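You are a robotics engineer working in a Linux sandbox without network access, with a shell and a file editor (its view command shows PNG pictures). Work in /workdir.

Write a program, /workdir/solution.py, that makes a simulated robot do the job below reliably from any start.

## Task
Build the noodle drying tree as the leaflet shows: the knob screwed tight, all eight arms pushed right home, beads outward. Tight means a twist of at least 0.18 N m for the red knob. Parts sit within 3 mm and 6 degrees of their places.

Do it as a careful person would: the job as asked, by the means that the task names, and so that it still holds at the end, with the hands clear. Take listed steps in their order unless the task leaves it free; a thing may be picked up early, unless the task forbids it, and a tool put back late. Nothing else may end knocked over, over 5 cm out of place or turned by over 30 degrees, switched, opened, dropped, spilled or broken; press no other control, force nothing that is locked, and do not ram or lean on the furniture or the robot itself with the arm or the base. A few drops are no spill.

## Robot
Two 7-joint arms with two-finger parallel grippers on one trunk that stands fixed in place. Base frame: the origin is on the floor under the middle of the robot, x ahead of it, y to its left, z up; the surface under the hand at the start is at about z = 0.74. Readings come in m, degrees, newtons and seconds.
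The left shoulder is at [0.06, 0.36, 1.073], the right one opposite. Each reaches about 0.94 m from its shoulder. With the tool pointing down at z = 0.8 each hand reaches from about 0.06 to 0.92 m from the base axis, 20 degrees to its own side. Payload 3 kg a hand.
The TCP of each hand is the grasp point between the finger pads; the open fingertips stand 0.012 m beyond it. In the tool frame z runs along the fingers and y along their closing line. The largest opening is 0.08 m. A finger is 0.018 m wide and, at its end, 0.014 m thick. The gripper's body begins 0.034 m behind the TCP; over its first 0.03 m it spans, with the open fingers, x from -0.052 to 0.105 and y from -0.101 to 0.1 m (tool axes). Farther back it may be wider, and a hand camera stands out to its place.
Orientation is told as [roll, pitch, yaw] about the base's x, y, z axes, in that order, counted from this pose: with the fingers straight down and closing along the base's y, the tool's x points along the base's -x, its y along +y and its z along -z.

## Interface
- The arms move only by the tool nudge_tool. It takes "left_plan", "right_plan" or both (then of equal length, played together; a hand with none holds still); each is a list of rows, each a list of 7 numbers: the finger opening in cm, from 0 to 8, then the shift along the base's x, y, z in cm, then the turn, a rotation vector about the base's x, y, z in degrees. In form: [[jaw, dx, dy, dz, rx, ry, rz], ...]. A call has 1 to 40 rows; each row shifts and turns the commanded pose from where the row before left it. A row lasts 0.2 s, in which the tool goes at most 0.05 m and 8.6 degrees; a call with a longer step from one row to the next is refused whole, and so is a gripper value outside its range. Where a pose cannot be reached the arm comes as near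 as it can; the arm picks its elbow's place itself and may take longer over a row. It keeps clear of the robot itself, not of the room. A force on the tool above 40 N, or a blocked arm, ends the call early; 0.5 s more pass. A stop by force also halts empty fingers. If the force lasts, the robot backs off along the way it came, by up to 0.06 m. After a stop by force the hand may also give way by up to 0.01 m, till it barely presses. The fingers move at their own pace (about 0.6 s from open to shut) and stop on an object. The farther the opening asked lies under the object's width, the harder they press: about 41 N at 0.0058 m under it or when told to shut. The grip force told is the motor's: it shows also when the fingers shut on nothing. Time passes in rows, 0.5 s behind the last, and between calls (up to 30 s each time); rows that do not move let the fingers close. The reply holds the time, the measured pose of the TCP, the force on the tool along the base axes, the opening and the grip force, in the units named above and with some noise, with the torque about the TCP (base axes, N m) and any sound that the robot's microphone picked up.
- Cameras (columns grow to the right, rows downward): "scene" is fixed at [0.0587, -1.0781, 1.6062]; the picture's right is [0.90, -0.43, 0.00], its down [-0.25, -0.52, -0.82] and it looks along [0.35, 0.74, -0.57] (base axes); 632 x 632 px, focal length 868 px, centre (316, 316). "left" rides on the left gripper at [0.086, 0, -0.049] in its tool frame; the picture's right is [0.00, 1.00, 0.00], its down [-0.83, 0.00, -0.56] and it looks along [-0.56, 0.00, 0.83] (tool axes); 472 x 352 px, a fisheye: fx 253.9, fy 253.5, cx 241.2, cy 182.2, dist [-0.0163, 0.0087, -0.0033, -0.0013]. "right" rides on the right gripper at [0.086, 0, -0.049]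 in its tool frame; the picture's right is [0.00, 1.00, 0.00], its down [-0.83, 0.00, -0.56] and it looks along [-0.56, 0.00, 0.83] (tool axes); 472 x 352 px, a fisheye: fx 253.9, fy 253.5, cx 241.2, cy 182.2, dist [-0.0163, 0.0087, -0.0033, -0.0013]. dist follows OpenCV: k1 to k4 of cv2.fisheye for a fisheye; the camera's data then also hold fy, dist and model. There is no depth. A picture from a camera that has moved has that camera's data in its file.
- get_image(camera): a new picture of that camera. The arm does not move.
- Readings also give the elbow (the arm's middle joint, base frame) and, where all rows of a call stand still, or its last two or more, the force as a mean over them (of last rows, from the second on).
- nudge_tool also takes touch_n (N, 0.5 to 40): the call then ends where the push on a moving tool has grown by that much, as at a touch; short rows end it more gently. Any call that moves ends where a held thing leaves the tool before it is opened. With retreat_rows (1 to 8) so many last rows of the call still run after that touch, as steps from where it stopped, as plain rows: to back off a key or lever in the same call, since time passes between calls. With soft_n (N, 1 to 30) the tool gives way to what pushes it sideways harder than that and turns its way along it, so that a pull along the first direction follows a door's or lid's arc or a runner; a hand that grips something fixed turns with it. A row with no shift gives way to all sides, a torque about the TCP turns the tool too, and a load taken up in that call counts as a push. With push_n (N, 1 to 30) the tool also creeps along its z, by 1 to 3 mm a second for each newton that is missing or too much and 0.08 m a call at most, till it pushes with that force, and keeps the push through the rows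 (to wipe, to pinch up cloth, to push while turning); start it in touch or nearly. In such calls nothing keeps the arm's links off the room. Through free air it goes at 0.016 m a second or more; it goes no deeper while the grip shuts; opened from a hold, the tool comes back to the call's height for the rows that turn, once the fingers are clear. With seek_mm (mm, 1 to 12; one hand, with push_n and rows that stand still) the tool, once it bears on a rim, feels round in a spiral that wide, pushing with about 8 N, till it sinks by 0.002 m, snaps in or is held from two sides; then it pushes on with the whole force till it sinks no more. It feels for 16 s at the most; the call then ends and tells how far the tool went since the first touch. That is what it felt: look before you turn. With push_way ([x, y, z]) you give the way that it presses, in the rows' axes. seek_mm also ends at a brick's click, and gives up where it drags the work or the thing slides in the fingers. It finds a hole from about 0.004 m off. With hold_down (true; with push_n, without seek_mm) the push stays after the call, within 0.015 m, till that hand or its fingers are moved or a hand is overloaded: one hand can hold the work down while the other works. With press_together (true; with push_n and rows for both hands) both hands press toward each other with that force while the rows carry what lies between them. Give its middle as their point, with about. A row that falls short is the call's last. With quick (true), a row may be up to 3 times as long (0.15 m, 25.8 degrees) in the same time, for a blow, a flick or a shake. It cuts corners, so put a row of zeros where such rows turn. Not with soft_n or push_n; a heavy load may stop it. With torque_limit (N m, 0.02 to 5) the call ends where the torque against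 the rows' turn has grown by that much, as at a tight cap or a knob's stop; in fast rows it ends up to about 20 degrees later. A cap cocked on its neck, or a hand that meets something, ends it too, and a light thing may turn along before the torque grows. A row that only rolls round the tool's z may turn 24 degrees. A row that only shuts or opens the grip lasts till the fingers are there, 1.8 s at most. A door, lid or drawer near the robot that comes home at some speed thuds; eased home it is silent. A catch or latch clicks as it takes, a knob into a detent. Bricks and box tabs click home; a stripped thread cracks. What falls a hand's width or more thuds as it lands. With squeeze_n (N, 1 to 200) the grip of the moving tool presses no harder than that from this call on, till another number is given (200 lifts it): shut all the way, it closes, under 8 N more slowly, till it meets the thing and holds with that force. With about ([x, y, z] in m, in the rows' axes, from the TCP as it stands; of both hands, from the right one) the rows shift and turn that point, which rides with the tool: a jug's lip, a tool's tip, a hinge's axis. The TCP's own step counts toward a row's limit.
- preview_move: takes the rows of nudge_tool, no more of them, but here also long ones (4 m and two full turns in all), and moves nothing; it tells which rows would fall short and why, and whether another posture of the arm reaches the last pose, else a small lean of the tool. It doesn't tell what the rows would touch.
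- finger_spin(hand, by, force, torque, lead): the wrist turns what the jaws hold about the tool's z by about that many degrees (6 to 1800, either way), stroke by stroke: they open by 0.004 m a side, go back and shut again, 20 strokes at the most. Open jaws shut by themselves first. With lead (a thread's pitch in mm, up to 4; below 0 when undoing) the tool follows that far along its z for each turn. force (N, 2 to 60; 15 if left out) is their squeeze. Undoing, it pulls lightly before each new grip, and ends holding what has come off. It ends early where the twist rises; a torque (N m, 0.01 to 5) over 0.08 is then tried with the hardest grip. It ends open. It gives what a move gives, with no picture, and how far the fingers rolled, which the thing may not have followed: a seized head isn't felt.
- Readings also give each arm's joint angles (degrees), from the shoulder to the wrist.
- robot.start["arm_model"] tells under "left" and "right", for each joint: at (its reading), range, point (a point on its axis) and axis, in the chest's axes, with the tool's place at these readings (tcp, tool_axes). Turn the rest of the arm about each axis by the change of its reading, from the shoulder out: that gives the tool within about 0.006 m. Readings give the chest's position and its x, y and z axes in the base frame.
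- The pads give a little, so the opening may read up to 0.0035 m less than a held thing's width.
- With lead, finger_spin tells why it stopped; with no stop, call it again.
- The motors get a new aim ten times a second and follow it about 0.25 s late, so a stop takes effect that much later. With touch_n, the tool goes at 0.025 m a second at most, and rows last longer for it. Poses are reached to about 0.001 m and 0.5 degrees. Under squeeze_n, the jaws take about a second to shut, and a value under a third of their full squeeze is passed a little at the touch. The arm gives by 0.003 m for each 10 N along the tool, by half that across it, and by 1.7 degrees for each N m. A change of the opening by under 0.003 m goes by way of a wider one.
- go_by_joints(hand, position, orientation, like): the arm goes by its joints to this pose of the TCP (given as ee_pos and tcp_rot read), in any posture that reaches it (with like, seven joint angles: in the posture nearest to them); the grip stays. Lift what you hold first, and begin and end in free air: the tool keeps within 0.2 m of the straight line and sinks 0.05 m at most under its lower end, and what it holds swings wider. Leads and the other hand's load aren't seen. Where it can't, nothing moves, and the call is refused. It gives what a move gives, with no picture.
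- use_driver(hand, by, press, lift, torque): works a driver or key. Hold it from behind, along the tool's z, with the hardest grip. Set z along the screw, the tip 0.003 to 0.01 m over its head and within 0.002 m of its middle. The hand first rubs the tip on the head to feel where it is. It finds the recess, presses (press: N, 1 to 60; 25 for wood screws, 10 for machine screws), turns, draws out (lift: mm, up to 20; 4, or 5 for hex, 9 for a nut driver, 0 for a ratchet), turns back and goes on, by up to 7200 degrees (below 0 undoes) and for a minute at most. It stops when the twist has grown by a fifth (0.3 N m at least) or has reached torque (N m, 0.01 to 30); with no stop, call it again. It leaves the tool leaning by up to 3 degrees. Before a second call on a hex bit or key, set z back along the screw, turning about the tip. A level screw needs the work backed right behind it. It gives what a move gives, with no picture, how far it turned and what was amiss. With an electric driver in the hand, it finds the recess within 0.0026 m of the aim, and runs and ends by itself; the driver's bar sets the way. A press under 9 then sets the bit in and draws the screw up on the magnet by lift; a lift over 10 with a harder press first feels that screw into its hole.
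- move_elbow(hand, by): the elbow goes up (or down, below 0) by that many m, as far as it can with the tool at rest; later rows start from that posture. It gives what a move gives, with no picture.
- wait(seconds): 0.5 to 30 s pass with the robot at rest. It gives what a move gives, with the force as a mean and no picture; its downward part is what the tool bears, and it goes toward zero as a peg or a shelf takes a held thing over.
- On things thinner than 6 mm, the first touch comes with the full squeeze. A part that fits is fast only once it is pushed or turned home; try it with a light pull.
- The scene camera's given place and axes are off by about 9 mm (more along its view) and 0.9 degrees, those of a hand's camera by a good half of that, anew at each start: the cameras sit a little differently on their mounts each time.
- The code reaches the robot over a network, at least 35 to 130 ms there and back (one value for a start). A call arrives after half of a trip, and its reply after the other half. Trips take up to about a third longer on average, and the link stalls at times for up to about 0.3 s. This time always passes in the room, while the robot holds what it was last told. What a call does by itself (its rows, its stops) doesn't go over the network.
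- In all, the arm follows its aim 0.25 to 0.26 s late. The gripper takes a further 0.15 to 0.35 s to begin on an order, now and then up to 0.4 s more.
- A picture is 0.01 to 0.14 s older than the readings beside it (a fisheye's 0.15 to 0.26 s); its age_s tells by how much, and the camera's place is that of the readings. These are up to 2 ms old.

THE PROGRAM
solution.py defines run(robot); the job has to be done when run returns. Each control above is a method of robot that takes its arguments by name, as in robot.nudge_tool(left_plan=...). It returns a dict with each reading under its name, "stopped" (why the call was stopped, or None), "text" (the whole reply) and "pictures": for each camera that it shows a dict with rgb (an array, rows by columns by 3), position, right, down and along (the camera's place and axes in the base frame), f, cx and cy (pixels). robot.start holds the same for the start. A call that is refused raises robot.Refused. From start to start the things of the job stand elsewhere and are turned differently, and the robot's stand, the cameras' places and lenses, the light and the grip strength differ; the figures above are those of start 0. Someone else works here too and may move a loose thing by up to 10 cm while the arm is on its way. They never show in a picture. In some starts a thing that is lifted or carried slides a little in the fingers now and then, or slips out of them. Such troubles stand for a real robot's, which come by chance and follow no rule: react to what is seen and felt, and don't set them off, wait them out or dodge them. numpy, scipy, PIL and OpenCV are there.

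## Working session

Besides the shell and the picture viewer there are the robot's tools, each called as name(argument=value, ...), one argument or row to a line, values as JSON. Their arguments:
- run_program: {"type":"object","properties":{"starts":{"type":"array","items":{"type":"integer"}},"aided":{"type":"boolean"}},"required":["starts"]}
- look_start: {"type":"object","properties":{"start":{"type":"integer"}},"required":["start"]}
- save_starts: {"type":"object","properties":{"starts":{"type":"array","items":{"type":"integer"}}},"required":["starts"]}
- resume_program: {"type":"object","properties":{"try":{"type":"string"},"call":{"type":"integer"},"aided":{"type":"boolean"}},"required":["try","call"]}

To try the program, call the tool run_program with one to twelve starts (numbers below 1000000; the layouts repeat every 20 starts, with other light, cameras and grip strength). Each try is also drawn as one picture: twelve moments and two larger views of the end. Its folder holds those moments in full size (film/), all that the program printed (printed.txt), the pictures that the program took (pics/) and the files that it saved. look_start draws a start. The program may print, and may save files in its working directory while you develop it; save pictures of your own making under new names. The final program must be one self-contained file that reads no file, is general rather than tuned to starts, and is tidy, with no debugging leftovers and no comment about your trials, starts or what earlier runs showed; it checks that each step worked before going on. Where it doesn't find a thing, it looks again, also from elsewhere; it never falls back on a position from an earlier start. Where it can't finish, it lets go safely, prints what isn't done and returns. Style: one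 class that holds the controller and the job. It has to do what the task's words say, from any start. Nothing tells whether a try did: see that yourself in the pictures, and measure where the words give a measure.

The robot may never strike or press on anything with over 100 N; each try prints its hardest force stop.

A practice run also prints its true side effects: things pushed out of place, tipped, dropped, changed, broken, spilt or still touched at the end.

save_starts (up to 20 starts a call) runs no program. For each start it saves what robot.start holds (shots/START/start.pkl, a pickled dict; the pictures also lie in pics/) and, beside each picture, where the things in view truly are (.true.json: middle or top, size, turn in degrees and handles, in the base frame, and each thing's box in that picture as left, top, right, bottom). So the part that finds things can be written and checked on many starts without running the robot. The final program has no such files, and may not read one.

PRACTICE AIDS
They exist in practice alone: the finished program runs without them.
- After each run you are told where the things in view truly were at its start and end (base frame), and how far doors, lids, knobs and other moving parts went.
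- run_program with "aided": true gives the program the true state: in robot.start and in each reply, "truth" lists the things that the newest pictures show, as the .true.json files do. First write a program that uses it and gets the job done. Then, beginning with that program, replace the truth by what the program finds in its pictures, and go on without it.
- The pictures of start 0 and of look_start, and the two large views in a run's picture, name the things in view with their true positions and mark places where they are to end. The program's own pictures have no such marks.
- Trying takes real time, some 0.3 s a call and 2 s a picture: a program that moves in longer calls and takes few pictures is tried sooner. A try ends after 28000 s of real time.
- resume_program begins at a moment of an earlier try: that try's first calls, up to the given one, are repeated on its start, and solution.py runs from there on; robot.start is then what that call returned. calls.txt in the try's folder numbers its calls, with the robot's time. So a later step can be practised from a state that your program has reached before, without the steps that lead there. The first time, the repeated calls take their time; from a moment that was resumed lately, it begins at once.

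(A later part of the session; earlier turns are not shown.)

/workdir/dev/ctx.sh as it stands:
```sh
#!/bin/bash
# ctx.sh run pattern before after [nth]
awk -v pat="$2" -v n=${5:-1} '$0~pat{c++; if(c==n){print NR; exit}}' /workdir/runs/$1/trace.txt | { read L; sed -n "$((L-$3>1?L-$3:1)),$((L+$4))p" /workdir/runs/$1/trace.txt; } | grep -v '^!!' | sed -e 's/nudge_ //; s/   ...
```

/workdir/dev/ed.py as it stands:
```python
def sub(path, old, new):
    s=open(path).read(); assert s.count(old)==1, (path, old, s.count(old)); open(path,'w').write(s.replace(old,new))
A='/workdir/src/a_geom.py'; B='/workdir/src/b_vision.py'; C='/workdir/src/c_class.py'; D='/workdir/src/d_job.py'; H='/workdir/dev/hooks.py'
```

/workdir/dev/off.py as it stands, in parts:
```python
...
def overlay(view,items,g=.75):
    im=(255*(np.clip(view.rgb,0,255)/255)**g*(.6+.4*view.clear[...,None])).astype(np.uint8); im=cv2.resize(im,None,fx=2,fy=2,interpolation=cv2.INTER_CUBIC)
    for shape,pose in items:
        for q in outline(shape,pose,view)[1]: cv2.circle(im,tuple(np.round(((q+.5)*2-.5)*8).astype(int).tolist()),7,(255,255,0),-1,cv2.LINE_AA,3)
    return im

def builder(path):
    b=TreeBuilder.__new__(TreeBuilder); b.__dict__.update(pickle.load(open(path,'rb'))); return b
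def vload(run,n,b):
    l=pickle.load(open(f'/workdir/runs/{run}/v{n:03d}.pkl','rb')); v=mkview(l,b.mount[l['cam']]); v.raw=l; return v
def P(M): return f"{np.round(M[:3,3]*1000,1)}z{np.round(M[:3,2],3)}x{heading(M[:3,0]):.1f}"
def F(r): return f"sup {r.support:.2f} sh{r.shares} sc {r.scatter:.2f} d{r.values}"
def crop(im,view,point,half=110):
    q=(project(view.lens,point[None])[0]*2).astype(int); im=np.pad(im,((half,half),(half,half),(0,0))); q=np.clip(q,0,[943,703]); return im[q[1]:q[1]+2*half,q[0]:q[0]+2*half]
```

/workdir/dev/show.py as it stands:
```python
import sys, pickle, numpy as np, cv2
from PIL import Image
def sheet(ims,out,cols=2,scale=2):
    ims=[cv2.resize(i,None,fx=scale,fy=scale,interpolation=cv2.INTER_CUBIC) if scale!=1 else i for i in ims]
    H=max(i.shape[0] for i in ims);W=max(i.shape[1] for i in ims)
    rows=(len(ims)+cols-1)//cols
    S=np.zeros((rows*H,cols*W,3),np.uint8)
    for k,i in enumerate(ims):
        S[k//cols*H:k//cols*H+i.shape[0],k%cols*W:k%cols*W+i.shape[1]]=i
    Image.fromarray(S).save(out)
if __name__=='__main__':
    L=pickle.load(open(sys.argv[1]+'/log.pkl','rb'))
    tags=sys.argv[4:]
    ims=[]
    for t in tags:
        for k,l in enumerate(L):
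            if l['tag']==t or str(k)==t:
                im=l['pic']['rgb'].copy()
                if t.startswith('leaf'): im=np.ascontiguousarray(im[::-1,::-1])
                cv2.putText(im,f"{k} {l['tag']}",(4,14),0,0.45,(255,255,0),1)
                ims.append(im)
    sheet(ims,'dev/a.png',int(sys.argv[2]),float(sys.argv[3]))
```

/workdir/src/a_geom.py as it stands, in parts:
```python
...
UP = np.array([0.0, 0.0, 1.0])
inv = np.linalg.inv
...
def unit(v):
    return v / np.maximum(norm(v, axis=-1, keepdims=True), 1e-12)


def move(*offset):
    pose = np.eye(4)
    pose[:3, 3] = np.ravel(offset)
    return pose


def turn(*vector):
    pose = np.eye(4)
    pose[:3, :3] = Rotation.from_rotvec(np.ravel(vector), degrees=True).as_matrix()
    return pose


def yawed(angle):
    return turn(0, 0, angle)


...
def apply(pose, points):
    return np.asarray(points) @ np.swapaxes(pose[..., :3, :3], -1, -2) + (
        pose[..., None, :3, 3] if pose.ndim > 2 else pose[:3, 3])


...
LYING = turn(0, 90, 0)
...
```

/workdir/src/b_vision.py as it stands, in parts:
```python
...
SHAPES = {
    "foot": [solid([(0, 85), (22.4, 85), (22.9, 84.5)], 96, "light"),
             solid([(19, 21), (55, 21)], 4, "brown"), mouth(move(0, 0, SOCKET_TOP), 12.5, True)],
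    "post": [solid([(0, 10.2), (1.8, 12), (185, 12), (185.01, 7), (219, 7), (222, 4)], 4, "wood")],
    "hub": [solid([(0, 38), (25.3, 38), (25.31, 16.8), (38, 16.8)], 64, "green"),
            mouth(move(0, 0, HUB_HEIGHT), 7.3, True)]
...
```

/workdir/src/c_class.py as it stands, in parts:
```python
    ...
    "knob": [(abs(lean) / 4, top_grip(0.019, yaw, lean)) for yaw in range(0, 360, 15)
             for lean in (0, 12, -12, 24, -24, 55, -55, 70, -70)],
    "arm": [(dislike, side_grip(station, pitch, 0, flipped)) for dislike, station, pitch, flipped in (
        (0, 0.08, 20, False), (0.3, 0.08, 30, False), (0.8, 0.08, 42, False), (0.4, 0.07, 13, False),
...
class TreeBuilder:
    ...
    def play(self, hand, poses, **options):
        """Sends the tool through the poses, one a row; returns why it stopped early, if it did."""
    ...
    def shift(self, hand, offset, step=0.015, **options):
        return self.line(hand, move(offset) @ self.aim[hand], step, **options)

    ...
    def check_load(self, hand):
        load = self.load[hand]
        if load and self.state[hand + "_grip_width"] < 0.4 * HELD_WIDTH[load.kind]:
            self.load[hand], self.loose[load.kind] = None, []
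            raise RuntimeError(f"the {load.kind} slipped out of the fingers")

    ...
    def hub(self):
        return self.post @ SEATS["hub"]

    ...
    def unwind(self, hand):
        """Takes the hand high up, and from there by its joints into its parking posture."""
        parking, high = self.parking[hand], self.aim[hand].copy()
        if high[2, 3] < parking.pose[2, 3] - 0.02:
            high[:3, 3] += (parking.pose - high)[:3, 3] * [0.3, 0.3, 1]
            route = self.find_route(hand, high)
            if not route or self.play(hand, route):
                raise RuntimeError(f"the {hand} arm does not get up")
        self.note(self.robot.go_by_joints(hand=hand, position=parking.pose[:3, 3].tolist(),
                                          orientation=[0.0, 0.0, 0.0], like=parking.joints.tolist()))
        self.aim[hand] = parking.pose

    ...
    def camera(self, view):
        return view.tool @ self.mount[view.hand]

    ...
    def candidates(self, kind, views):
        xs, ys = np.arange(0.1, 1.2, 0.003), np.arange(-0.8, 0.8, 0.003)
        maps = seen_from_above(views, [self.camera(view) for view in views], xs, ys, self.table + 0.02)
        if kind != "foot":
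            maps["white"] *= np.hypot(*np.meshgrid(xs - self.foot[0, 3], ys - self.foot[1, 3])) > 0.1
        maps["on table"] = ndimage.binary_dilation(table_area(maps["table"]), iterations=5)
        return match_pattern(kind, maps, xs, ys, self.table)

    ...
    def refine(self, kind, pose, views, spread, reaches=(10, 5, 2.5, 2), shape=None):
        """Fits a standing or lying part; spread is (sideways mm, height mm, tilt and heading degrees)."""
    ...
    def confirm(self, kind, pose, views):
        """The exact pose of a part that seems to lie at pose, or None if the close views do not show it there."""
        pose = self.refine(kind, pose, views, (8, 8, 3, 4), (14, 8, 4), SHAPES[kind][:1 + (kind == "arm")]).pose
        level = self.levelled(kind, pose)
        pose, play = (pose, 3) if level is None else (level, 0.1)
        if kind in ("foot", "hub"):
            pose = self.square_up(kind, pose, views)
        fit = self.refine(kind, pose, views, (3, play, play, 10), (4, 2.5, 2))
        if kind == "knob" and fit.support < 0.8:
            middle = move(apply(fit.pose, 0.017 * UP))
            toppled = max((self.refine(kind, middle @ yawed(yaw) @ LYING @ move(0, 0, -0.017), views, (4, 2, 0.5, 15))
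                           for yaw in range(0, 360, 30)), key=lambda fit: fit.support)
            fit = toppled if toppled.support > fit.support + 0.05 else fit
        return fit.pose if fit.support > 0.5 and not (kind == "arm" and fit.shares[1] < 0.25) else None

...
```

run_program(
  starts=[13,14,4],
  aided=true,
)

```text
start 13: the program ran to its end; ended at 1048 s after 743 calls; force stops 0; side effects: none; picture: runs/029_start13/film.png
truly, at the start (base frame, m): marble foot middle [0.595, -0.109, 0.767], turned 45.0 degrees; square post middle [0.642, 0.132, 0.752], turned 127.0 degrees; green hub middle [0.487, -0.491, 0.759], turned -102.0 degrees; drying arm middle [0.382, 0.296, 0.763], turned -81.0 degrees; drying arm middle [0.388, 0.257, 0.763], turned -81.0 degrees; drying arm middle [0.393, 0.219, 0.763], turned -81.0 degrees; drying arm middle [0.399, 0.182, 0.763], turned -81.0 degrees; drying arm middle [0.489, -0.272, 0.763], turned -90.0 degrees; drying arm middle [0.489, -0.312, 0.763], turned -90.0 degrees; drying arm middle [0.489, -0.35, 0.763], turned -90.0 degrees; drying arm middle [0.489, -0.386, 0.763], turned -90.0 degrees; red knob middle [0.76, -0.444, 0.757], turned 178.0 degrees; notched rest middle [0.396, 0.24, 0.751], turned -81.0 degrees; notched rest middle [0.495, -0.33, 0.751], turned -90.0 degrees; leaflet middle [0.891, -0.011, 0.873], turned -107.0 degrees
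truly, at the end (base frame, m): marble foot middle [0.595, -0.109, 0.767], turned 45.0 degrees; square post middle [0.596, -0.109, 0.88], turned 135.0 degrees; green hub middle [0.596, -0.109, 0.969], turned -44.0 degrees; drying arm middle [0.382, 0.296, 0.763], turned -81.0 degrees; drying arm middle [0.388, 0.257, 0.763], turned -81.0 degrees; drying arm middle [0.393, 0.219, 0.763], turned -81.0 degrees; drying arm middle [0.399, 0.182, 0.763], turned -81.0 degrees; drying arm middle [0.489, -0.272, 0.763], turned -90.0 degrees; drying arm middle [0.489, -0.312, 0.763], turned -90.0 degrees; drying arm middle [0.489, -0.35, 0.763], turned -90.0 degrees; drying arm middle [0.489, -0.386, 0.763], turned -90.0 degrees; red knob middle [0.738, -0.425, 0.756], turned 59.0 degrees; notched rest middle [0.495, -0.33, 0.751], turned -90.0 degrees
Not done: the knob is not on; the knob is not tight; 8 of the arms are not in
#137 test drop post | #229 test drop hub | #301 the knob no longer lies where it was | #350 test drop knob | #391 the knob no longer lies where it was | #444 the tree is not where it was | #499 the tree is not where it was | #557 the tree is not where it was | #613 the tree is not where it was | #670 the tree is not where it was | #728 the tree is not where it was

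start 14: the program ran to its end; ended at 1618 s after 952 calls; force stops 0; side effects: none; picture: runs/029_start14/film.png
truly, at the start (base frame, m): marble foot middle [0.444, 0.059, 0.767], turned -96.0 degrees; square post middle [0.679, 0.176, 0.752], turned 118.0 degrees; green hub middle [0.591, -0.185, 0.759], turned 72.0 degrees; drying arm middle [0.478, 0.33, 0.763], turned -71.0 degrees; drying arm middle [0.491, 0.293, 0.763], turned -71.0 degrees; drying arm middle [0.503, 0.257, 0.763], turned -71.0 degrees; drying arm middle [0.515, 0.221, 0.763], turned -71.0 degrees; drying arm middle [0.409, -0.1, 0.763], turned -69.0 degrees; drying arm middle [0.424, -0.137, 0.763], turned -69.0 degrees; drying arm middle [0.437, -0.173, 0.763], turned -69.0 degrees; drying arm middle [0.45, -0.207, 0.763], turned -69.0 degrees; red knob middle [0.515, -0.363, 0.757], turned -35.0 degrees; notched rest middle [0.502, 0.277, 0.751], turned -71.0 degrees; leaflet middle [0.91, -0.057, 0.873], turned -97.0 degrees; notched rest middle [0.436, -0.152, 0.751], turned -69.0 degrees; mixing basin middle [0.935, 0.48, 0.783], turned -90.0 degrees
truly, at the end (base frame, m): marble foot middle [0.444, 0.059, 0.767], turned -96.0 degrees; square post middle [0.444, 0.059, 0.88], turned 174.0 degrees; green hub middle [0.443, 0.059, 0.969], turned -5.0 degrees; drying arm middle [0.452, 0.142, 0.961], turned -5.0 degrees; drying arm middle [0.437, -0.024, 0.961], turned 176.0 degrees; drying arm middle [0.526, 0.051, 0.961], turned -96.0 degrees; drying arm middle [0.509, 0.111, 0.961], turned -53.0 degrees; drying arm middle [0.361, 0.068, 0.961], turned 85.0 degrees; drying arm middle [0.391, 0.124, 0.961], turned 38.0 degrees; drying arm middle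 [0.497, -0.004, 0.961], turned -140.0 degrees; drying arm middle [0.381, 0.005, 0.961], turned 131.0 degrees; red knob middle [0.444, 0.059, 1.005], turned 69.0 degrees
The drying tree is built.
#138 test drop post | #223 test drop hub | #315 test drop knob | #418 test drop arm | #508 test drop arm | #610 test drop arm | #734 test drop arm

start 4: the program ran to its end; ended at 593 s after 397 calls; force stops 0; side effects: none; picture: runs/029_start4/film.png
truly, at the start (base frame, m): marble foot middle [0.325, -0.161, 0.767], turned -165.0 degrees; square post middle [0.657, 0.083, 0.752], turned 59.0 degrees; green hub middle [0.542, -0.271, 0.759], turned 109.0 degrees; drying arm middle [0.339, 0.225, 0.763], turned -79.0 degrees; drying arm middle [0.347, 0.186, 0.763], turned -79.0 degrees; drying arm middle [0.354, 0.149, 0.763], turned -79.0 degrees; drying arm middle [0.362, 0.111, 0.763], turned -79.0 degrees; drying arm middle [0.338, -0.342, 0.763], turned -108.0 degrees; drying arm middle [0.326, -0.38, 0.763], turned -108.0 degrees; drying arm middle [0.315, -0.416, 0.763], turned -108.0 degrees; drying arm middle [0.304, -0.451, 0.763], turned -108.0 degrees; red knob middle [0.295, -0.53, 0.757], turned -179.0 degrees; notched rest middle [0.356, 0.169, 0.751], turned -79.0 degrees; leaflet middle [0.772, -0.281, 0.873], turned -99.0 degrees; notched rest middle [0.326, -0.399, 0.751], turned -108.0 degrees
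truly, at the end (base frame, m): marble foot middle [0.325, -0.161, 0.767], turned -165.0 degrees; square post middle [0.325, -0.162, 0.88], turned -165.0 degrees; green hub middle [0.326, -0.162, 0.969], turned -166.0 degrees; drying arm middle [0.339, 0.225, 0.763], turned -79.0 degrees; drying arm middle [0.347, 0.186, 0.763], turned -79.0 degrees; drying arm middle [0.354, 0.149, 0.763], turned -79.0 degrees; drying arm middle [0.362, 0.111, 0.763], turned -79.0 degrees; drying arm middle [0.338, -0.342, 0.763], turned -108.0 degrees; drying arm middle [0.326, -0.38, 0.763], turned -108.0 degrees; drying arm middle [0.315, -0.416, 0.763], turned -108.0 degrees; drying arm middle [0.304, -0.451, 0.763], turned -108.0 degrees; red knob middle [0.288, -0.527, 0.756], turned -135.0 degrees; notched rest middle [0.326, -0.399, 0.751], turned -108.0 degrees
GAVE UP ['the knob is not on', 'the knob is not tight', '8 of the arms are not in', 'the tree is not checked']
#150 test drop post | #199 the post no longer lies where it was | #303 test drop hub | #397 test drop knob | #397 the right arm does not get up | #397 the right arm does not get up | #397 the right arm does not get up | #397 the right arm does not get up | #397 the right arm does not get up | #397 the right arm does not get up | #397 the right arm does not get up | #397 the right arm does not get up | #397 the right arm does not get up | #397 the right arm does not get up | #397 the right arm does not get up
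```

```bash
cd /workdir; W=170 dev/ctx.sh 029_start13 "test drop knob" 0 200 1 | grep -E "^refine knob|choose_grip|SETBACK|measure|see_fitted|picture.*in tool|cand" | awk '/^refine knob/{n++; if($4<0.7) next} {print}' | head -32; echo; Q=1 dev/ctx.sh 029_start4 "test drop knob" 8 8 1
```

```text
SETBACK RuntimeError('test drop knob') ['fit_knob', 'carry_on', '_f']
see_fitted hub True sup 0.81 sh[0.81] sc 0.34 d[ 0. 0. -0.02 0.03 0.06 -0. ] hub [ 596.2 -109. 949.7]z[0. 0. 1.]x46.6 
candidates knob [0.88] 
candidates knob [0.96 0.66] 
choose_grip knob right grip [-3.8 0. 20.4]z[ 0.94 0. -0.34]x180.0 seat 90 
SETBACK RuntimeError('the knob no longer lies where it was') ['fit_knob', 'carry_on', '_f', 'fetch']
see_fitted hub True sup 0.92 sh[0.92] sc 0.33 d[-0. -0. -0.05 0.03 0.02 -0. ] hub [ 596.3 -109. 949.6]z[0. 0. 1.]x46.3 
candidates knob [0.87] 
candidates knob [0.92 0.72] 
choose_grip knob right grip [-3.8 0. 20.4]z[ 0.94 0. -0.34]x180.0 seat 90 
 #444 picture 85 right red knob in tool [ 1.99 -0.35 4.18] tilt 41 TH [ 596. -109.] -44.0 
measure_load knob n46 first sup 0.25 sh[0.25] sc 2.13 change [ 0. -0. -2.81][-0. 24. -0.]
see_fitted hub False sup 0.35 sh[0.35] sc inf d[ 0. 0. 0.02 -0.21 -0.11 0. ] hub [ 596.3 -109. 949.6]z[0. 0. 1.]x46.3 
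SETBACK RuntimeError('the tree is not where it was') ['fit_knob', 'carry_on', 'line_up', 'sight_tree']
see_fitted hub True sup 0.87 sh[0.87] sc 0.30 d[ 0. 0. -0.03 -0.09 -0.03 -0. ] hub [ 596. -108.9 949.6]z[0. 0. 1.]x46.0 
candidates knob [0.89] 
candidates knob [1. 0.69] 
refine knob sup 0.80 sh[0.8] sc 0.42 d[ 1.82 1.04 -0.48 -0.02 -0.02 27.3 ] [ 763.5 -435.3 756.3]z[-0.84 0.54 -0. ]x-36.2 
refine knob sup 0.88 sh[0.88] sc 0.22 d[ 0.54 0.1 -0.43 0.01 0.01 -1.28] [ 763.5 -434.9 756.3]z[-0.85 0.52 0. ]x149.6 
choose_grip knob right grip [-3.8 0. 20.4]z[ 0.94 0. -0.34]x180.0 seat 0 
refine knob sup 0.98 sh[0.98] sc 0.15 d[ 0.05 -0.1 -0.01 -0. -0. 0.3 ] [ 763.6 -434.9 756.3]z[-0.86 0.52 0. ]x149.7 
 #499 picture 95 right red knob in tool [0.99 0.03 5.05] tilt 0 TH [ 596. -109.] -44.0 
measure_load knob n1 first sup 0.86 sh[0.86] sc 0.22 change [0. 0.01 0.58][-0. -0. 0.]
see_fitted hub False sup 0.31 sh[0.31] sc 2.39 d[ 0. 0. 0.02 -0.1 0.16 0. ] hub [ 596. -108.9 949.6]z[0. 0. 1.]x46.0 
SETBACK RuntimeError('the tree is not where it was') ['fit_knob', 'carry_on', 'line_up', 'sight_tree']
see_fitted hub True sup 0.91 sh[0.91] sc 0.28 d[-0. -0. -0.02 -0. -0.03 0. ] hub [ 595.9 -109. 949.6]z[0. 0. 1.]x45.9 
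candidates knob [0.91] 

 #390 t580 r n2 p[ 294.3 -529. 790.2] F[0.5, 0.7, 0.0] w0.0558 q[ 79 -11 -124 166 -25 22 -153] 
 #391 t581 r n2 p[ 294.9 -530.1 790.5] F[0.3, 0.1, 0.6] w0.0558 q[ 78 -12 -124 166 -25 22 -154] 
 #392 t584 r n9 p[ 295.4 -530.1 761.8] F[0.1, 0.6, 0.5] w0.0558 q[ 91 -19 -140 162 -41 19 -143] {'tn': 3} 
 #393 t586 r n4 p[ 295.4 -530.1 761.7] F[-0.7, -0.3, -0.3] w0.031 q[ 91 -19 -140 162 -41 19 -143] 
 #394 t588 r n7 p[ 295.8 -530.1 802.6] F[0.3, 0.5, 0.4] w0.0309 q[ 70 -8 -112 167 -15 24 -161] 
 #395 t591 r n8 p[ 295.1 -531.1 778.9] F[0.5, 0.2, -0.7] w0.0307 q[ 88 -13 -130 168 -163 35 -18] 
 #396 t593 r n4 p[ 295.1 -531.1 778.9] F[-0.3, -0.2, 0.3] w0.0655 q[ 88 -13 -130 168 -163 35 -18] 
 #397 t593 r n4 p[ 295.1 -531.1 778.9] F[0.6, 0.3, -0.1] w0.0655 q[ 88 -13 -130 168 -163 35 -18] {'right hand out of reach, approached as far as the arm can': "row 1 (row 1: the arm would me
SETBACK RuntimeError('test drop knob') ['fit_knob', 'carry_on', '_f']
STEP call 397 t593
route_costs r n5 worst 238.2 cost 370.6 
route_costs r n21 worst 238.2 cost 370.6 
route_costs r n42 worst 238.2 cost 370.6 
SETBACK RuntimeError('the right arm does not get up') ['review', 'tree_views', 'look', 'travel', 'unwind']
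```

```bash
cd /workdir; grep -E "test drop arm|^refine arm|plan_arm|measure_load arm|picture.*drying arm in tool" runs/029_start14/trace.txt | sed 's/drying arm in tool/arm/; s/  */ /g; s/TRUE hub.*//' | awk '/plan_arm/{p=1;c=0} /test drop/{print; p=0} p&&c++<5{print}' | cut -c1-150 | head -70; grep -n "picture" runs/029_start13/trace.txt | awk -F'[# ]+' '$2>350 && $2<445 {print $2,$4}' | tr '\n' ';'
```

```text
plan_arm right hole 3 rod 7 grip [-3.8 0. 81.4]z[ 0.94 0. -0.34]x180.0 roll 0 cost 0.0 (6.4s)
 #409 picture 71 right arm [-13.07 -0.29 62.62] tilt 90 
refine arm sup 0.94 sh[0.94 0.91] sc 0.23 d[ 0.24 0.3 -0. -0. 0. -0.12] [ 359.1 -162.2 762.1]z[ 0.93 0.36 -0. ]x-150.7 (0.0s)
!! fit_arm RuntimeError('test drop arm')
SETBACK RuntimeError('test drop arm') ['fit_arm', '_f']
plan_arm right hole 3 rod 3 grip [-3.5 0. 82. ]z[ 0.87 0. -0.5 ]x180.0 roll 0 cost 0.3 (6.5s)
 #470 picture 82 right arm [-20.78 -1.35 60.03] tilt 90 
refine arm sup 0.95 sh[0.94 1. ] sc 0.20 d[-0.16 -0.02 0.02 0. -0. -0.12] [ 359.2 -162.4 762.1]z[ 0.93 0.36 -0. ]x-159.2 (0.0s)
 #480 picture 83 right arm [10.37 0.18 9.94] tilt 90 
measure_load arm n1 first sup 0.99 sh[0.99 nan] sc 0.13 change [0.52 0.14 0.44][-0. -0.01 0. ]
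plan_arm right hole 4 rod 1 grip [-3.8 0. 81.4]z[ 0.94 0. -0.34]x180.0 roll 0 cost 0.0 (2.7s)
 #499 picture 87 right arm [-10.56 1.36 65.25] tilt 90 
refine arm sup 0.94 sh[0.95 0.89] sc 0.20 d[-0.23 -0.14 0.02 0. -0. 0.15] [ 345.8 -128. 762.1]z[0.93 0.36 0. ]x19.4 (0.0s)
!! fit_arm RuntimeError('test drop arm')
SETBACK RuntimeError('test drop arm') ['fit_arm', '_f']
plan_arm right hole 4 rod 2 grip [-3.5 0. 82. ]z[ 0.87 0. -0.5 ]x180.0 roll 0 cost 0.3 (4.0s)
 #569 picture 100 right arm [-21.14 -4.15 59.82] tilt 91 
refine arm sup 0.89 sh[0.94 0.63] sc 0.23 d[-0.47 -0.55 0.01 0. -0. 0.23] [ 343.9 -120.5 762.1]z[0.99 0.16 0. ]x12.9 (0.0s)
 #579 picture 101 right arm [ 9.84 -0.09 7.06] tilt 91 
measure_load arm n1 first sup 0.94 sh[0.94 nan] sc 0.16 change [ 0.74 0.23 -1.77][ 0. 0.02 -0. ]
plan_arm left hole 5 rod 0 grip [-3.8 0. 81.4]z[ 0.94 0. -0.34]x180.0 roll 0 cost 0.0 (2.4s)
 #601 picture 105 left arm [-11.23 -0.63 66.32] tilt 90 
refine arm sup 0.94 sh[0.93 0.97] sc 0.28 d[-0.21 0.05 0.02 0. -0. 0.03] [ 373.2 -199.3 762.1]z[0.93 0.36 0. ]x21.7 (0.0s)
!! fit_arm RuntimeError('test drop arm')
SETBACK RuntimeError('test drop arm') ['fit_arm', '_f']
plan_arm left hole 5 rod 0 grip [-3.5 0. 82. ]z[ 0.87 0. -0.5 ]x180.0 roll 0 cost 0.3 (3.0s)
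 #667 picture 118 left arm [-24.16 -0.39 62.39] tilt 90 
refine arm sup 0.91 sh[0.91 0.91] sc 0.32 d[ 0.04 -0.12 0.01 0. -0. 0.07] [ 387.6 -235.6 762.1]z[ 0.93 0.36 -0. ]x-159.1 (0.0s)
 #677 picture 119 left arm [ 9.93 -0.24 9.35] tilt 91 
measure_load arm n1 first sup 0.98 sh[0.98 nan] sc 0.16 change [ 0.02 0.05 -0.1 ][-0.03 -0.02 0.05]
plan_arm left hole 6 rod 1 grip [-3.8 0. 81.4]z[ 0.94 0. -0.34]x180.0 roll 0 cost 0.0 (1.8s)
 #696 picture 123 left arm [-12.23 -0.27 63.37] tilt 90 
refine arm sup 0.92 sh[0.91 0.97] sc 0.24 d[-0.2 0.31 -0. -0. 0. -0.04] [425.3 270.6 762.1]z[ 0.95 0.32 -0. ]x-162.6 (0.0s)
 #704 picture 124 left arm [10.84 0.4 5.99] tilt 90 
measure_load arm n1 first sup 0.83 sh[0.83 nan] sc 0.26 change [-0.01 0.01 -0.18][-0.02 -0.01 0.06]
plan_arm right hole 0 rod 0 grip [-3.8 0. 81.4]z[ 0.94 0. -0.34]x180.0 roll 0 cost 0.1 (1.9s)
 #725 picture 128 right arm [-12.53 -2.37 63.46] tilt 88 
refine arm sup 0.91 sh[0.91 0.89] sc 0.22 d[ 0.27 0.41 -0. -0. 0. -0.07] [ 362.5 -316.4 745.4]z[0.99 0.16 0.02]x16.7 (0.0s)
!! fit_arm RuntimeError('test drop arm')
SETBACK RuntimeError('test drop arm') ['fit_arm', '_f']
plan_arm left hole 0 rod 2 grip [-3.8 0. 81.4]z[ 0.94 0. -0.34]x180.0 roll 0 cost 0.0 (1.4s)
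 #792 picture 141 left arm [-11.39 -1.85 65.62] tilt 90 
refine arm sup 0.91 sh[0.9 0.91] sc 0.23 d[-0.27 -0.24 0. 0. -0. -0.07] [437.3 234.4 762.1]z[ 0.95 0.32 -0. ]x-163.1 (0.0s)
 #801 picture 142 left arm [10.79 0.31 7.62] tilt 90 
measure_load arm n1 first sup 0.90 sh[0.9 nan] sc 0.17 change [ 0.07 -0.04 -0.39][-0. -0. 0.]
plan_arm left hole 1 rod 2 grip [-3.8 0. 81.4]z[ 0.94 0. -0.34]x180.0 roll 0 cost 0.0 (1.0s)
 #822 picture 146 left arm [-10.85 1.15 63.94] tilt 90 
refine arm sup 0.91 sh[0.9 1. ] sc 0.24 d[-0.07 0.04 0. 0. -0. -0.02] [449.7 198.4 762.1]z[ 0.95 0.32 -0. ]x-162.0 (0.0s)
 #831 picture 147 left arm [11.69 -0.59 6.15] tilt 90 
measure_load arm n1 first sup 0.95 sh[0.95 nan] sc 0.13 change [ 0.49 0. -1.07][ 0.04 -0.01 -0.11]
plan_arm left hole 2 rod 1 grip [-3.8 0. 81.4]z[ 0.94 0. -0.34]x180.0 roll 0 cost 0.0 (0.7s)
 #850 picture 151 left arm [-11.27 -2.07 63.85] tilt 90 
refine arm sup 0.82 sh[0.8 0.97] sc 0.33 d[-0.22 -0.31 -0.01 -0. 0. 0.02] [412.2 307.9 762.1]z[ 0.95 0.32 -0. ]x-161.6 (0.0s)
 #859 picture 152 left arm [11.06 0.01 6.12] tilt 90 
measure_load arm n1 first sup 0.84 sh[0.84 nan] sc 0.25 change [-0.21 0.17 -0.2 ][ 0.02 -0.01 -0.06]
plan_arm right hole 7 rod 0 grip [-3.8 0. 81.4]z[ 0.94 0. -0.34]x180.0 roll 0 cost 0.0 (0.3s)
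 #880 picture 156 right arm [-8.99 3.69 66.09] tilt 88 
refine arm sup 0.95 sh[0.94 1. ] sc 0.20 d[-0.01 0.38 0.02 0. 0. 0.04] [ 361.2 -320.1 746.5]z[ 1. -0.03 0.01]x19.0 (0.0s)
 #891 picture 157 right arm [ 8.34 0.17 12.76] tilt 89 
measure_load arm n1 first sup 0.99 sh[0.99 nan] sc 0.14 change [-0.61 0.03 1.9 ][-0.05 -0.07 0.12]
354 67;358 68;364 69;368 70;374 71;378 72;382 73;386 74;391 75;395 76;399 77;405 78;409 79;415 80;419 81;423 82;428 83;434 84;444 85;
```

```bash
cd /workdir; cat > /tmp/k.py <<'E'
exec(open('/workdir/dev/off.py').read())
run='029_start13'; b=builder(f'runs/{run}/hub.pkl'); ims=[]
for ns in ((73,74),(82,83)):
    vs=[vload(run,n,b) for n in ns]; print([t for t in vs[0].raw['truth'] if 'knob' in t['name']])
    pose=b.candidates('knob',vs[:1])[0][1]; print(P(pose))
    up=b.refine('knob',pose,vs,(8,8,3,4),(14,8,4)); print('up',F(up),P(up.pose))
    middle=move(apply(up.pose,.017*UP))
    for yaw in range(0,360,30):
        f=b.refine('knob',middle@yawed(yaw)@LYING@move(0,0,-.017),vs,(4,2,.5,15)); print(yaw,f"{f.support:.2f}",f.values,P(f.pose))
    p=b.confirm('knob',pose,vs)
    for v in vs:
        q=inv(b.camera(v))@p; ims.append(crop(overlay(v,[(SHAPES['knob'],q)]),v,apply(q,.017*UP),70))
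sheet(ims,'dev/a.png',4,2.5)
E
python3 /tmp/k.py | cut -c1-150
```

```text
[{'name': 'red knob', 'centre': [0.747, -0.421, 0.758], 'size': [0.032, 0.032, 0.034], 'yaw': -53.0, 'tilt': 131, 'foot_top_z': [0.733, 0.783]}]
[ 748.  -422.   739.8]z[0. 0. 1.]x0.0
up sup 0.53 sh[0.53] sc 0.89 d[-2.74  2.22 -2.58  1.57  0.31 -0.04] [ 745.2 -419.4  737.2]z[ 0.01 -0.03  1.  ]x-0.0
0 0.35 [ 5.26 -1.24  2.15 -0.   -0.03 -0.56] [ 733.5 -421.   756.3]z[ 1.   -0.01  0.  ]x-5.0
30 0.36 [ 3.9  -3.22  2.03  0.01 -0.01 -3.38] [ 734.1 -430.9  756.2]z[0.89 0.45 0.  ]x33.9
60 0.36 [-0.2  -1.16  0.46  0.01 -0.    3.86] [ 737.4 -436.2  754.7]z[0.44 0.9  0.  ]x74.0
90 0.34 [ 0.38 -0.66  0.39 -0.    0.    6.62] [ 747.3 -437.4  754.6]z[-0.12  0.99 -0.  ]x-86.9
120 0.40 [ 1.71 -0.17  1.77  0.01  0.01  5.38] [ 756.6 -434.   756. ]z[-0.58  0.81  0.  ]x127.8
150 0.54 [ 1.25 -0.61  1.54  0.    0.01 -0.49] [ 761.2 -429.1  755.7]z[-0.86  0.51  0.  ]x152.1
180 0.49 [  0.96  -1.37   1.6   -0.    -0.   -12.21] [ 762.9 -424.2  755.8]z[-0.98  0.21 -0.  ]x-15.6
210 0.41 [ 0.85  0.87  0.92 -0.    0.    0.11] [ 760.8 -410.5  755.1]z[-0.86 -0.5   0.  ]x-148.4
240 0.38 [ 1.28  0.91  1.45  0.    0.   -3.91] [ 755.9 -404.7  755.7]z[-0.56 -0.83 -0.  ]x93.0
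270 0.33 [ 4.84 -1.08  1.14 -0.01 -0.    9.21] [ 747.9 -404.1  755.3]z[ 0.16 -0.99  0.  ]x-77.2
300 0.35 [ 4.13 -3.49  1.21  0.02  0.01  7.31] [ 739.4 -409.6  755.4]z[ 0.61 -0.8  -0.  ]x129.0
330 0.48 [ 4.89 -2.53  2.37  0.    0.   -1.6 ] [ 735.6 -413.6  756.6]z[ 0.85 -0.52 -0.  ]x135.2
[{'name': 'red knob', 'centre': [0.747, -0.421, 0.758], 'size': [0.032, 0.032, 0.034], 'yaw': -53.0, 'tilt': 131, 'foot_top_z': [0.733, 0.783]}]
[ 748.  -422.   739.8]z[0. 0. 1.]x0.0
up sup 0.50 sh[0.5] sc 1.00 d[-2.67  1.94 -2.11  0.4   0.52  0.01] [ 745.2 -420.   737.7]z[ 0.01 -0.01  1.  ]x0.0
0 0.36 [ 5.18 -1.23  1.86 -0.   -0.02 -1.21] [ 733.5 -421.   756.5]z[ 1.   -0.02  0.  ]x-9.3
30 0.33 [ 3.82 -3.34  1.34  0.01 -0.01 -3.86] [ 734.  -431.1  756. ]z[0.9  0.44 0.  ]x28.8
60 0.33 [-0.46 -0.95 -0.1   0.   -0.    6.3 ] [ 737.8 -436.4  754.6]z[0.4  0.92 0.  ]x61.1
90 0.39 [ 0.1  -0.77  0.38  0.01  0.    2.53] [ 746.1 -437.8  755. ]z[-0.04  1.    0.  ]x92.4
120 0.40 [ 1.59 -0.26  1.36  0.01  0.01  3.77] [ 756.2 -434.6  756. ]z[-0.56  0.83  0.  ]x126.9
150 0.54 [ 1.4   0.03  1.55 -0.   -0.    7.25] [ 762.3 -427.   756.2]z[-0.92  0.39 -0.  ]x-8.5
180 0.49 [  1.03  -1.41   1.8    0.     0.01 -12.79] [ 763.  -424.6  756.5]z[-0.97  0.22  0.  ]x166.5
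210 0.44 [ 1.12  0.36  0.41 -0.01  0.01 -3.65] [ 761.6 -412.   755.1]z[-0.9  -0.44  0.  ]x-151.9
240 0.35 [ 1.21  1.18  0.79  0.   -0.   -4.87] [ 756.1 -404.8  755.5]z[-0.57 -0.82 -0.  ]x81.8
270 0.32 [ 4.51 -1.12  0.87 -0.01 -0.   12.24] [ 746.9 -404.5  755.5]z[ 0.21 -0.98  0.  ]x-75.9
300 0.35 [ 3.99 -3.6   1.31  0.01  0.01  7.75] [ 739.3 -410.   756. ]z[ 0.61 -0.79 -0.  ]x128.0
330 0.46 [ 4.73 -2.58  2.19 -0.   -0.01  4.32] [ 734.9 -415.1  756.8]z[ 0.9  -0.43  0.  ]x-38.6
```

View /workdir/dev/a.png

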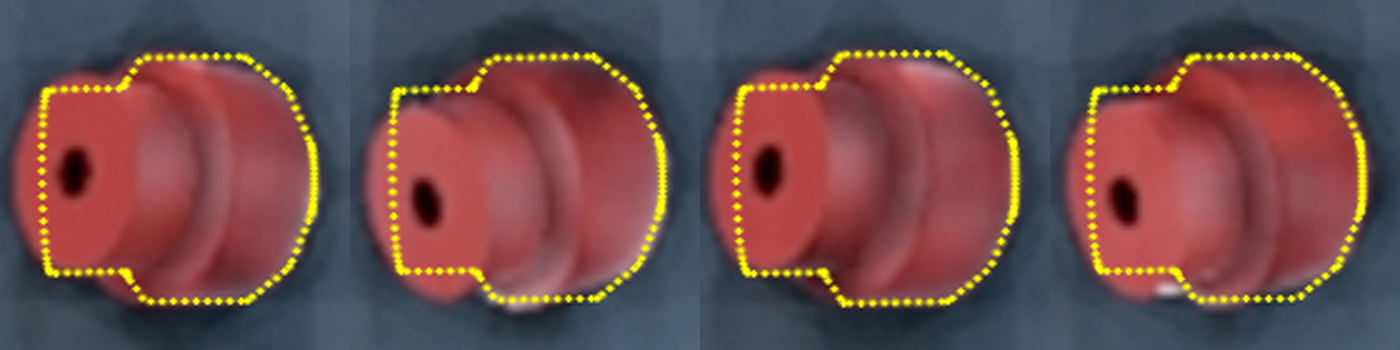

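```bash
cd /workdir; cat > /tmp/e.py <<'E'
import sys; sys.path.insert(0,'/workdir/dev')
from ed import *
sub(C,'''            toppled = max((self.refine(kind, middle @ yawed(yaw) @ LYING @ move(0, 0, -0.017), views, (4, 2, 0.5, 15))
                           for yaw in range(0, 360, 30)), key=lambda fit: fit.support)
''','''            starts = [middle @ yawed(yaw) @ turn(0, tilt, 0) @ move(0, 0, -0.017)
                      for yaw in range(0, 360, 30) for tilt in (90, 130)]
            toppled = max((self.refine(kind, start, views, (4, 3, 1, 15), (10, 6, 4, 2.5, 2)) for start in starts),
                          key=lambda fit: fit.support)
''')
sub(C,'55, -55, 70, -70)],\n    "arm"','55, -55, 70, -70, 90, -90)],\n    "arm"')
sub(D,'''        load = self.load[hand]
        return load.pose[0, 2] < 0 if load.kind == "arm" else load.kind != "post"
''','''        load = self.load[hand]
        return load.pose[0, 2] < 0 if load.kind == "arm" else load.pose[2, 2] < -0.8
''')
sub(C,'''            if not route or self.play(hand, route):
                raise RuntimeError(f"the {hand} arm does not get up")
''','''            if not route or self.play(hand, route):
                roomy = self.arms[hand].points[0] + [0.5, 0, 0] - self.aim[hand][:3, 3]
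                self.shift(hand, 0.04 * (UP + unit(roomy * [1, 1, 0])), 0.005, touch_n=3)
                raise RuntimeError(f"the {hand} arm does not get up")
''')
E
python3 /tmp/e.py; sed -i 's/^    for yaw in range(0,360,30):/    for yaw in []:/' /tmp/k.py; echo "print(P(p))" >> /tmp/k.py; python3 /tmp/k.py | cut -c1-150 | tail -2; python3 - <<'E'
import re,glob,collections
S=collections.defaultdict(list)
for f in glob.glob('/workdir/runs/02[679]_*/trace.txt'):
    for l in open(f):
        m=re.match(r'measure_load (\w+) n(\d+) first sup ([\d.]+).*change (.*)',l)
        if m:
            S[m[1]].append(float(m[3]))
            if m[2]!='1' and m[1]!='knob': print(f[14:25],l.strip()[:130])
for k,v in S.items(): print(k,len(v),sorted(v)[:12])
E
```

```text
up sup 0.50 sh[0.5] sc 1.00 d[-2.67  1.94 -2.11  0.4   0.52  0.01] [ 745.2 -420.   737.7]z[ 0.01 -0.01  1.  ]x0.0
[ 757.6 -428.7  768.8]z[-0.62  0.45 -0.64]x-36.1
post 30 [0.66, 0.66, 0.73, 0.74, 0.75, 0.8, 0.8, 0.81, 0.81, 0.92, 0.92, 0.92]
hub 30 [0.53, 0.54, 0.59, 0.59, 0.64, 0.66, 0.69, 0.7, 0.7, 0.7, 0.76, 0.78]
knob 36 [0.0, 0.0, 0.25, 0.4, 0.41, 0.47, 0.5, 0.52, 0.56, 0.58, 0.58, 0.58]
arm 198 [0.55, 0.57, 0.61, 0.61, 0.62, 0.64, 0.65, 0.66, 0.68, 0.68, 0.68, 0.68]
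```

```bash
cd /workdir; ls; ls dev src; wc -l src/* solution.py; cat dev/mk.sh
```

```text
dev
pics
runs
shots
solution.py
src
start0
dev:
D.pkl
Dl.pkl
a.png
b.png
base.py
base2.py
bd.py
c1.py
cam.py
ctx.sh
e1.py
e10.py
e11.py
e12.py
e2.py
e3.py
e4.py
e5.py
e6.py
e7.py
e8.py
e9.py
ed.py
eng.py
h1.py
h2.py
hooks.py
ih.py
k1.py
k2.py
lay.pkl
lay.py
lv.py
lv0.py
m0.png
m12.png
m18.png
m6.png
mk.sh
mont.py
mv.py
off.py
off0r.npy
pl.py
r1.py
r2.py
r3.py
r4.py
r5.py
r6.py
rv.py
show.py
src_026
t1.py
t2.py
t3.py
t4.py
t5.py
t6.py
t7.py
tr.sh
v1.py
v2.py
vv.py

src:
a_geom.py
b_vision.py
c_class.py
d_job.py
   237 src/a_geom.py
   359 src/b_vision.py
   529 src/c_class.py
   480 src/d_job.py
  1732 solution.py
  3337 total
#!/bin/bash
cd /workdir; cat src/a_geom.py src/b_vision.py src/c_class.py $(ls src/d_*.py 2>/dev/null) dev/hooks.py dev/$1.py > solution.py; python3 -c "exec(open('/workdir/solution.py').read().split('# ---- development hooks')[0])"
```

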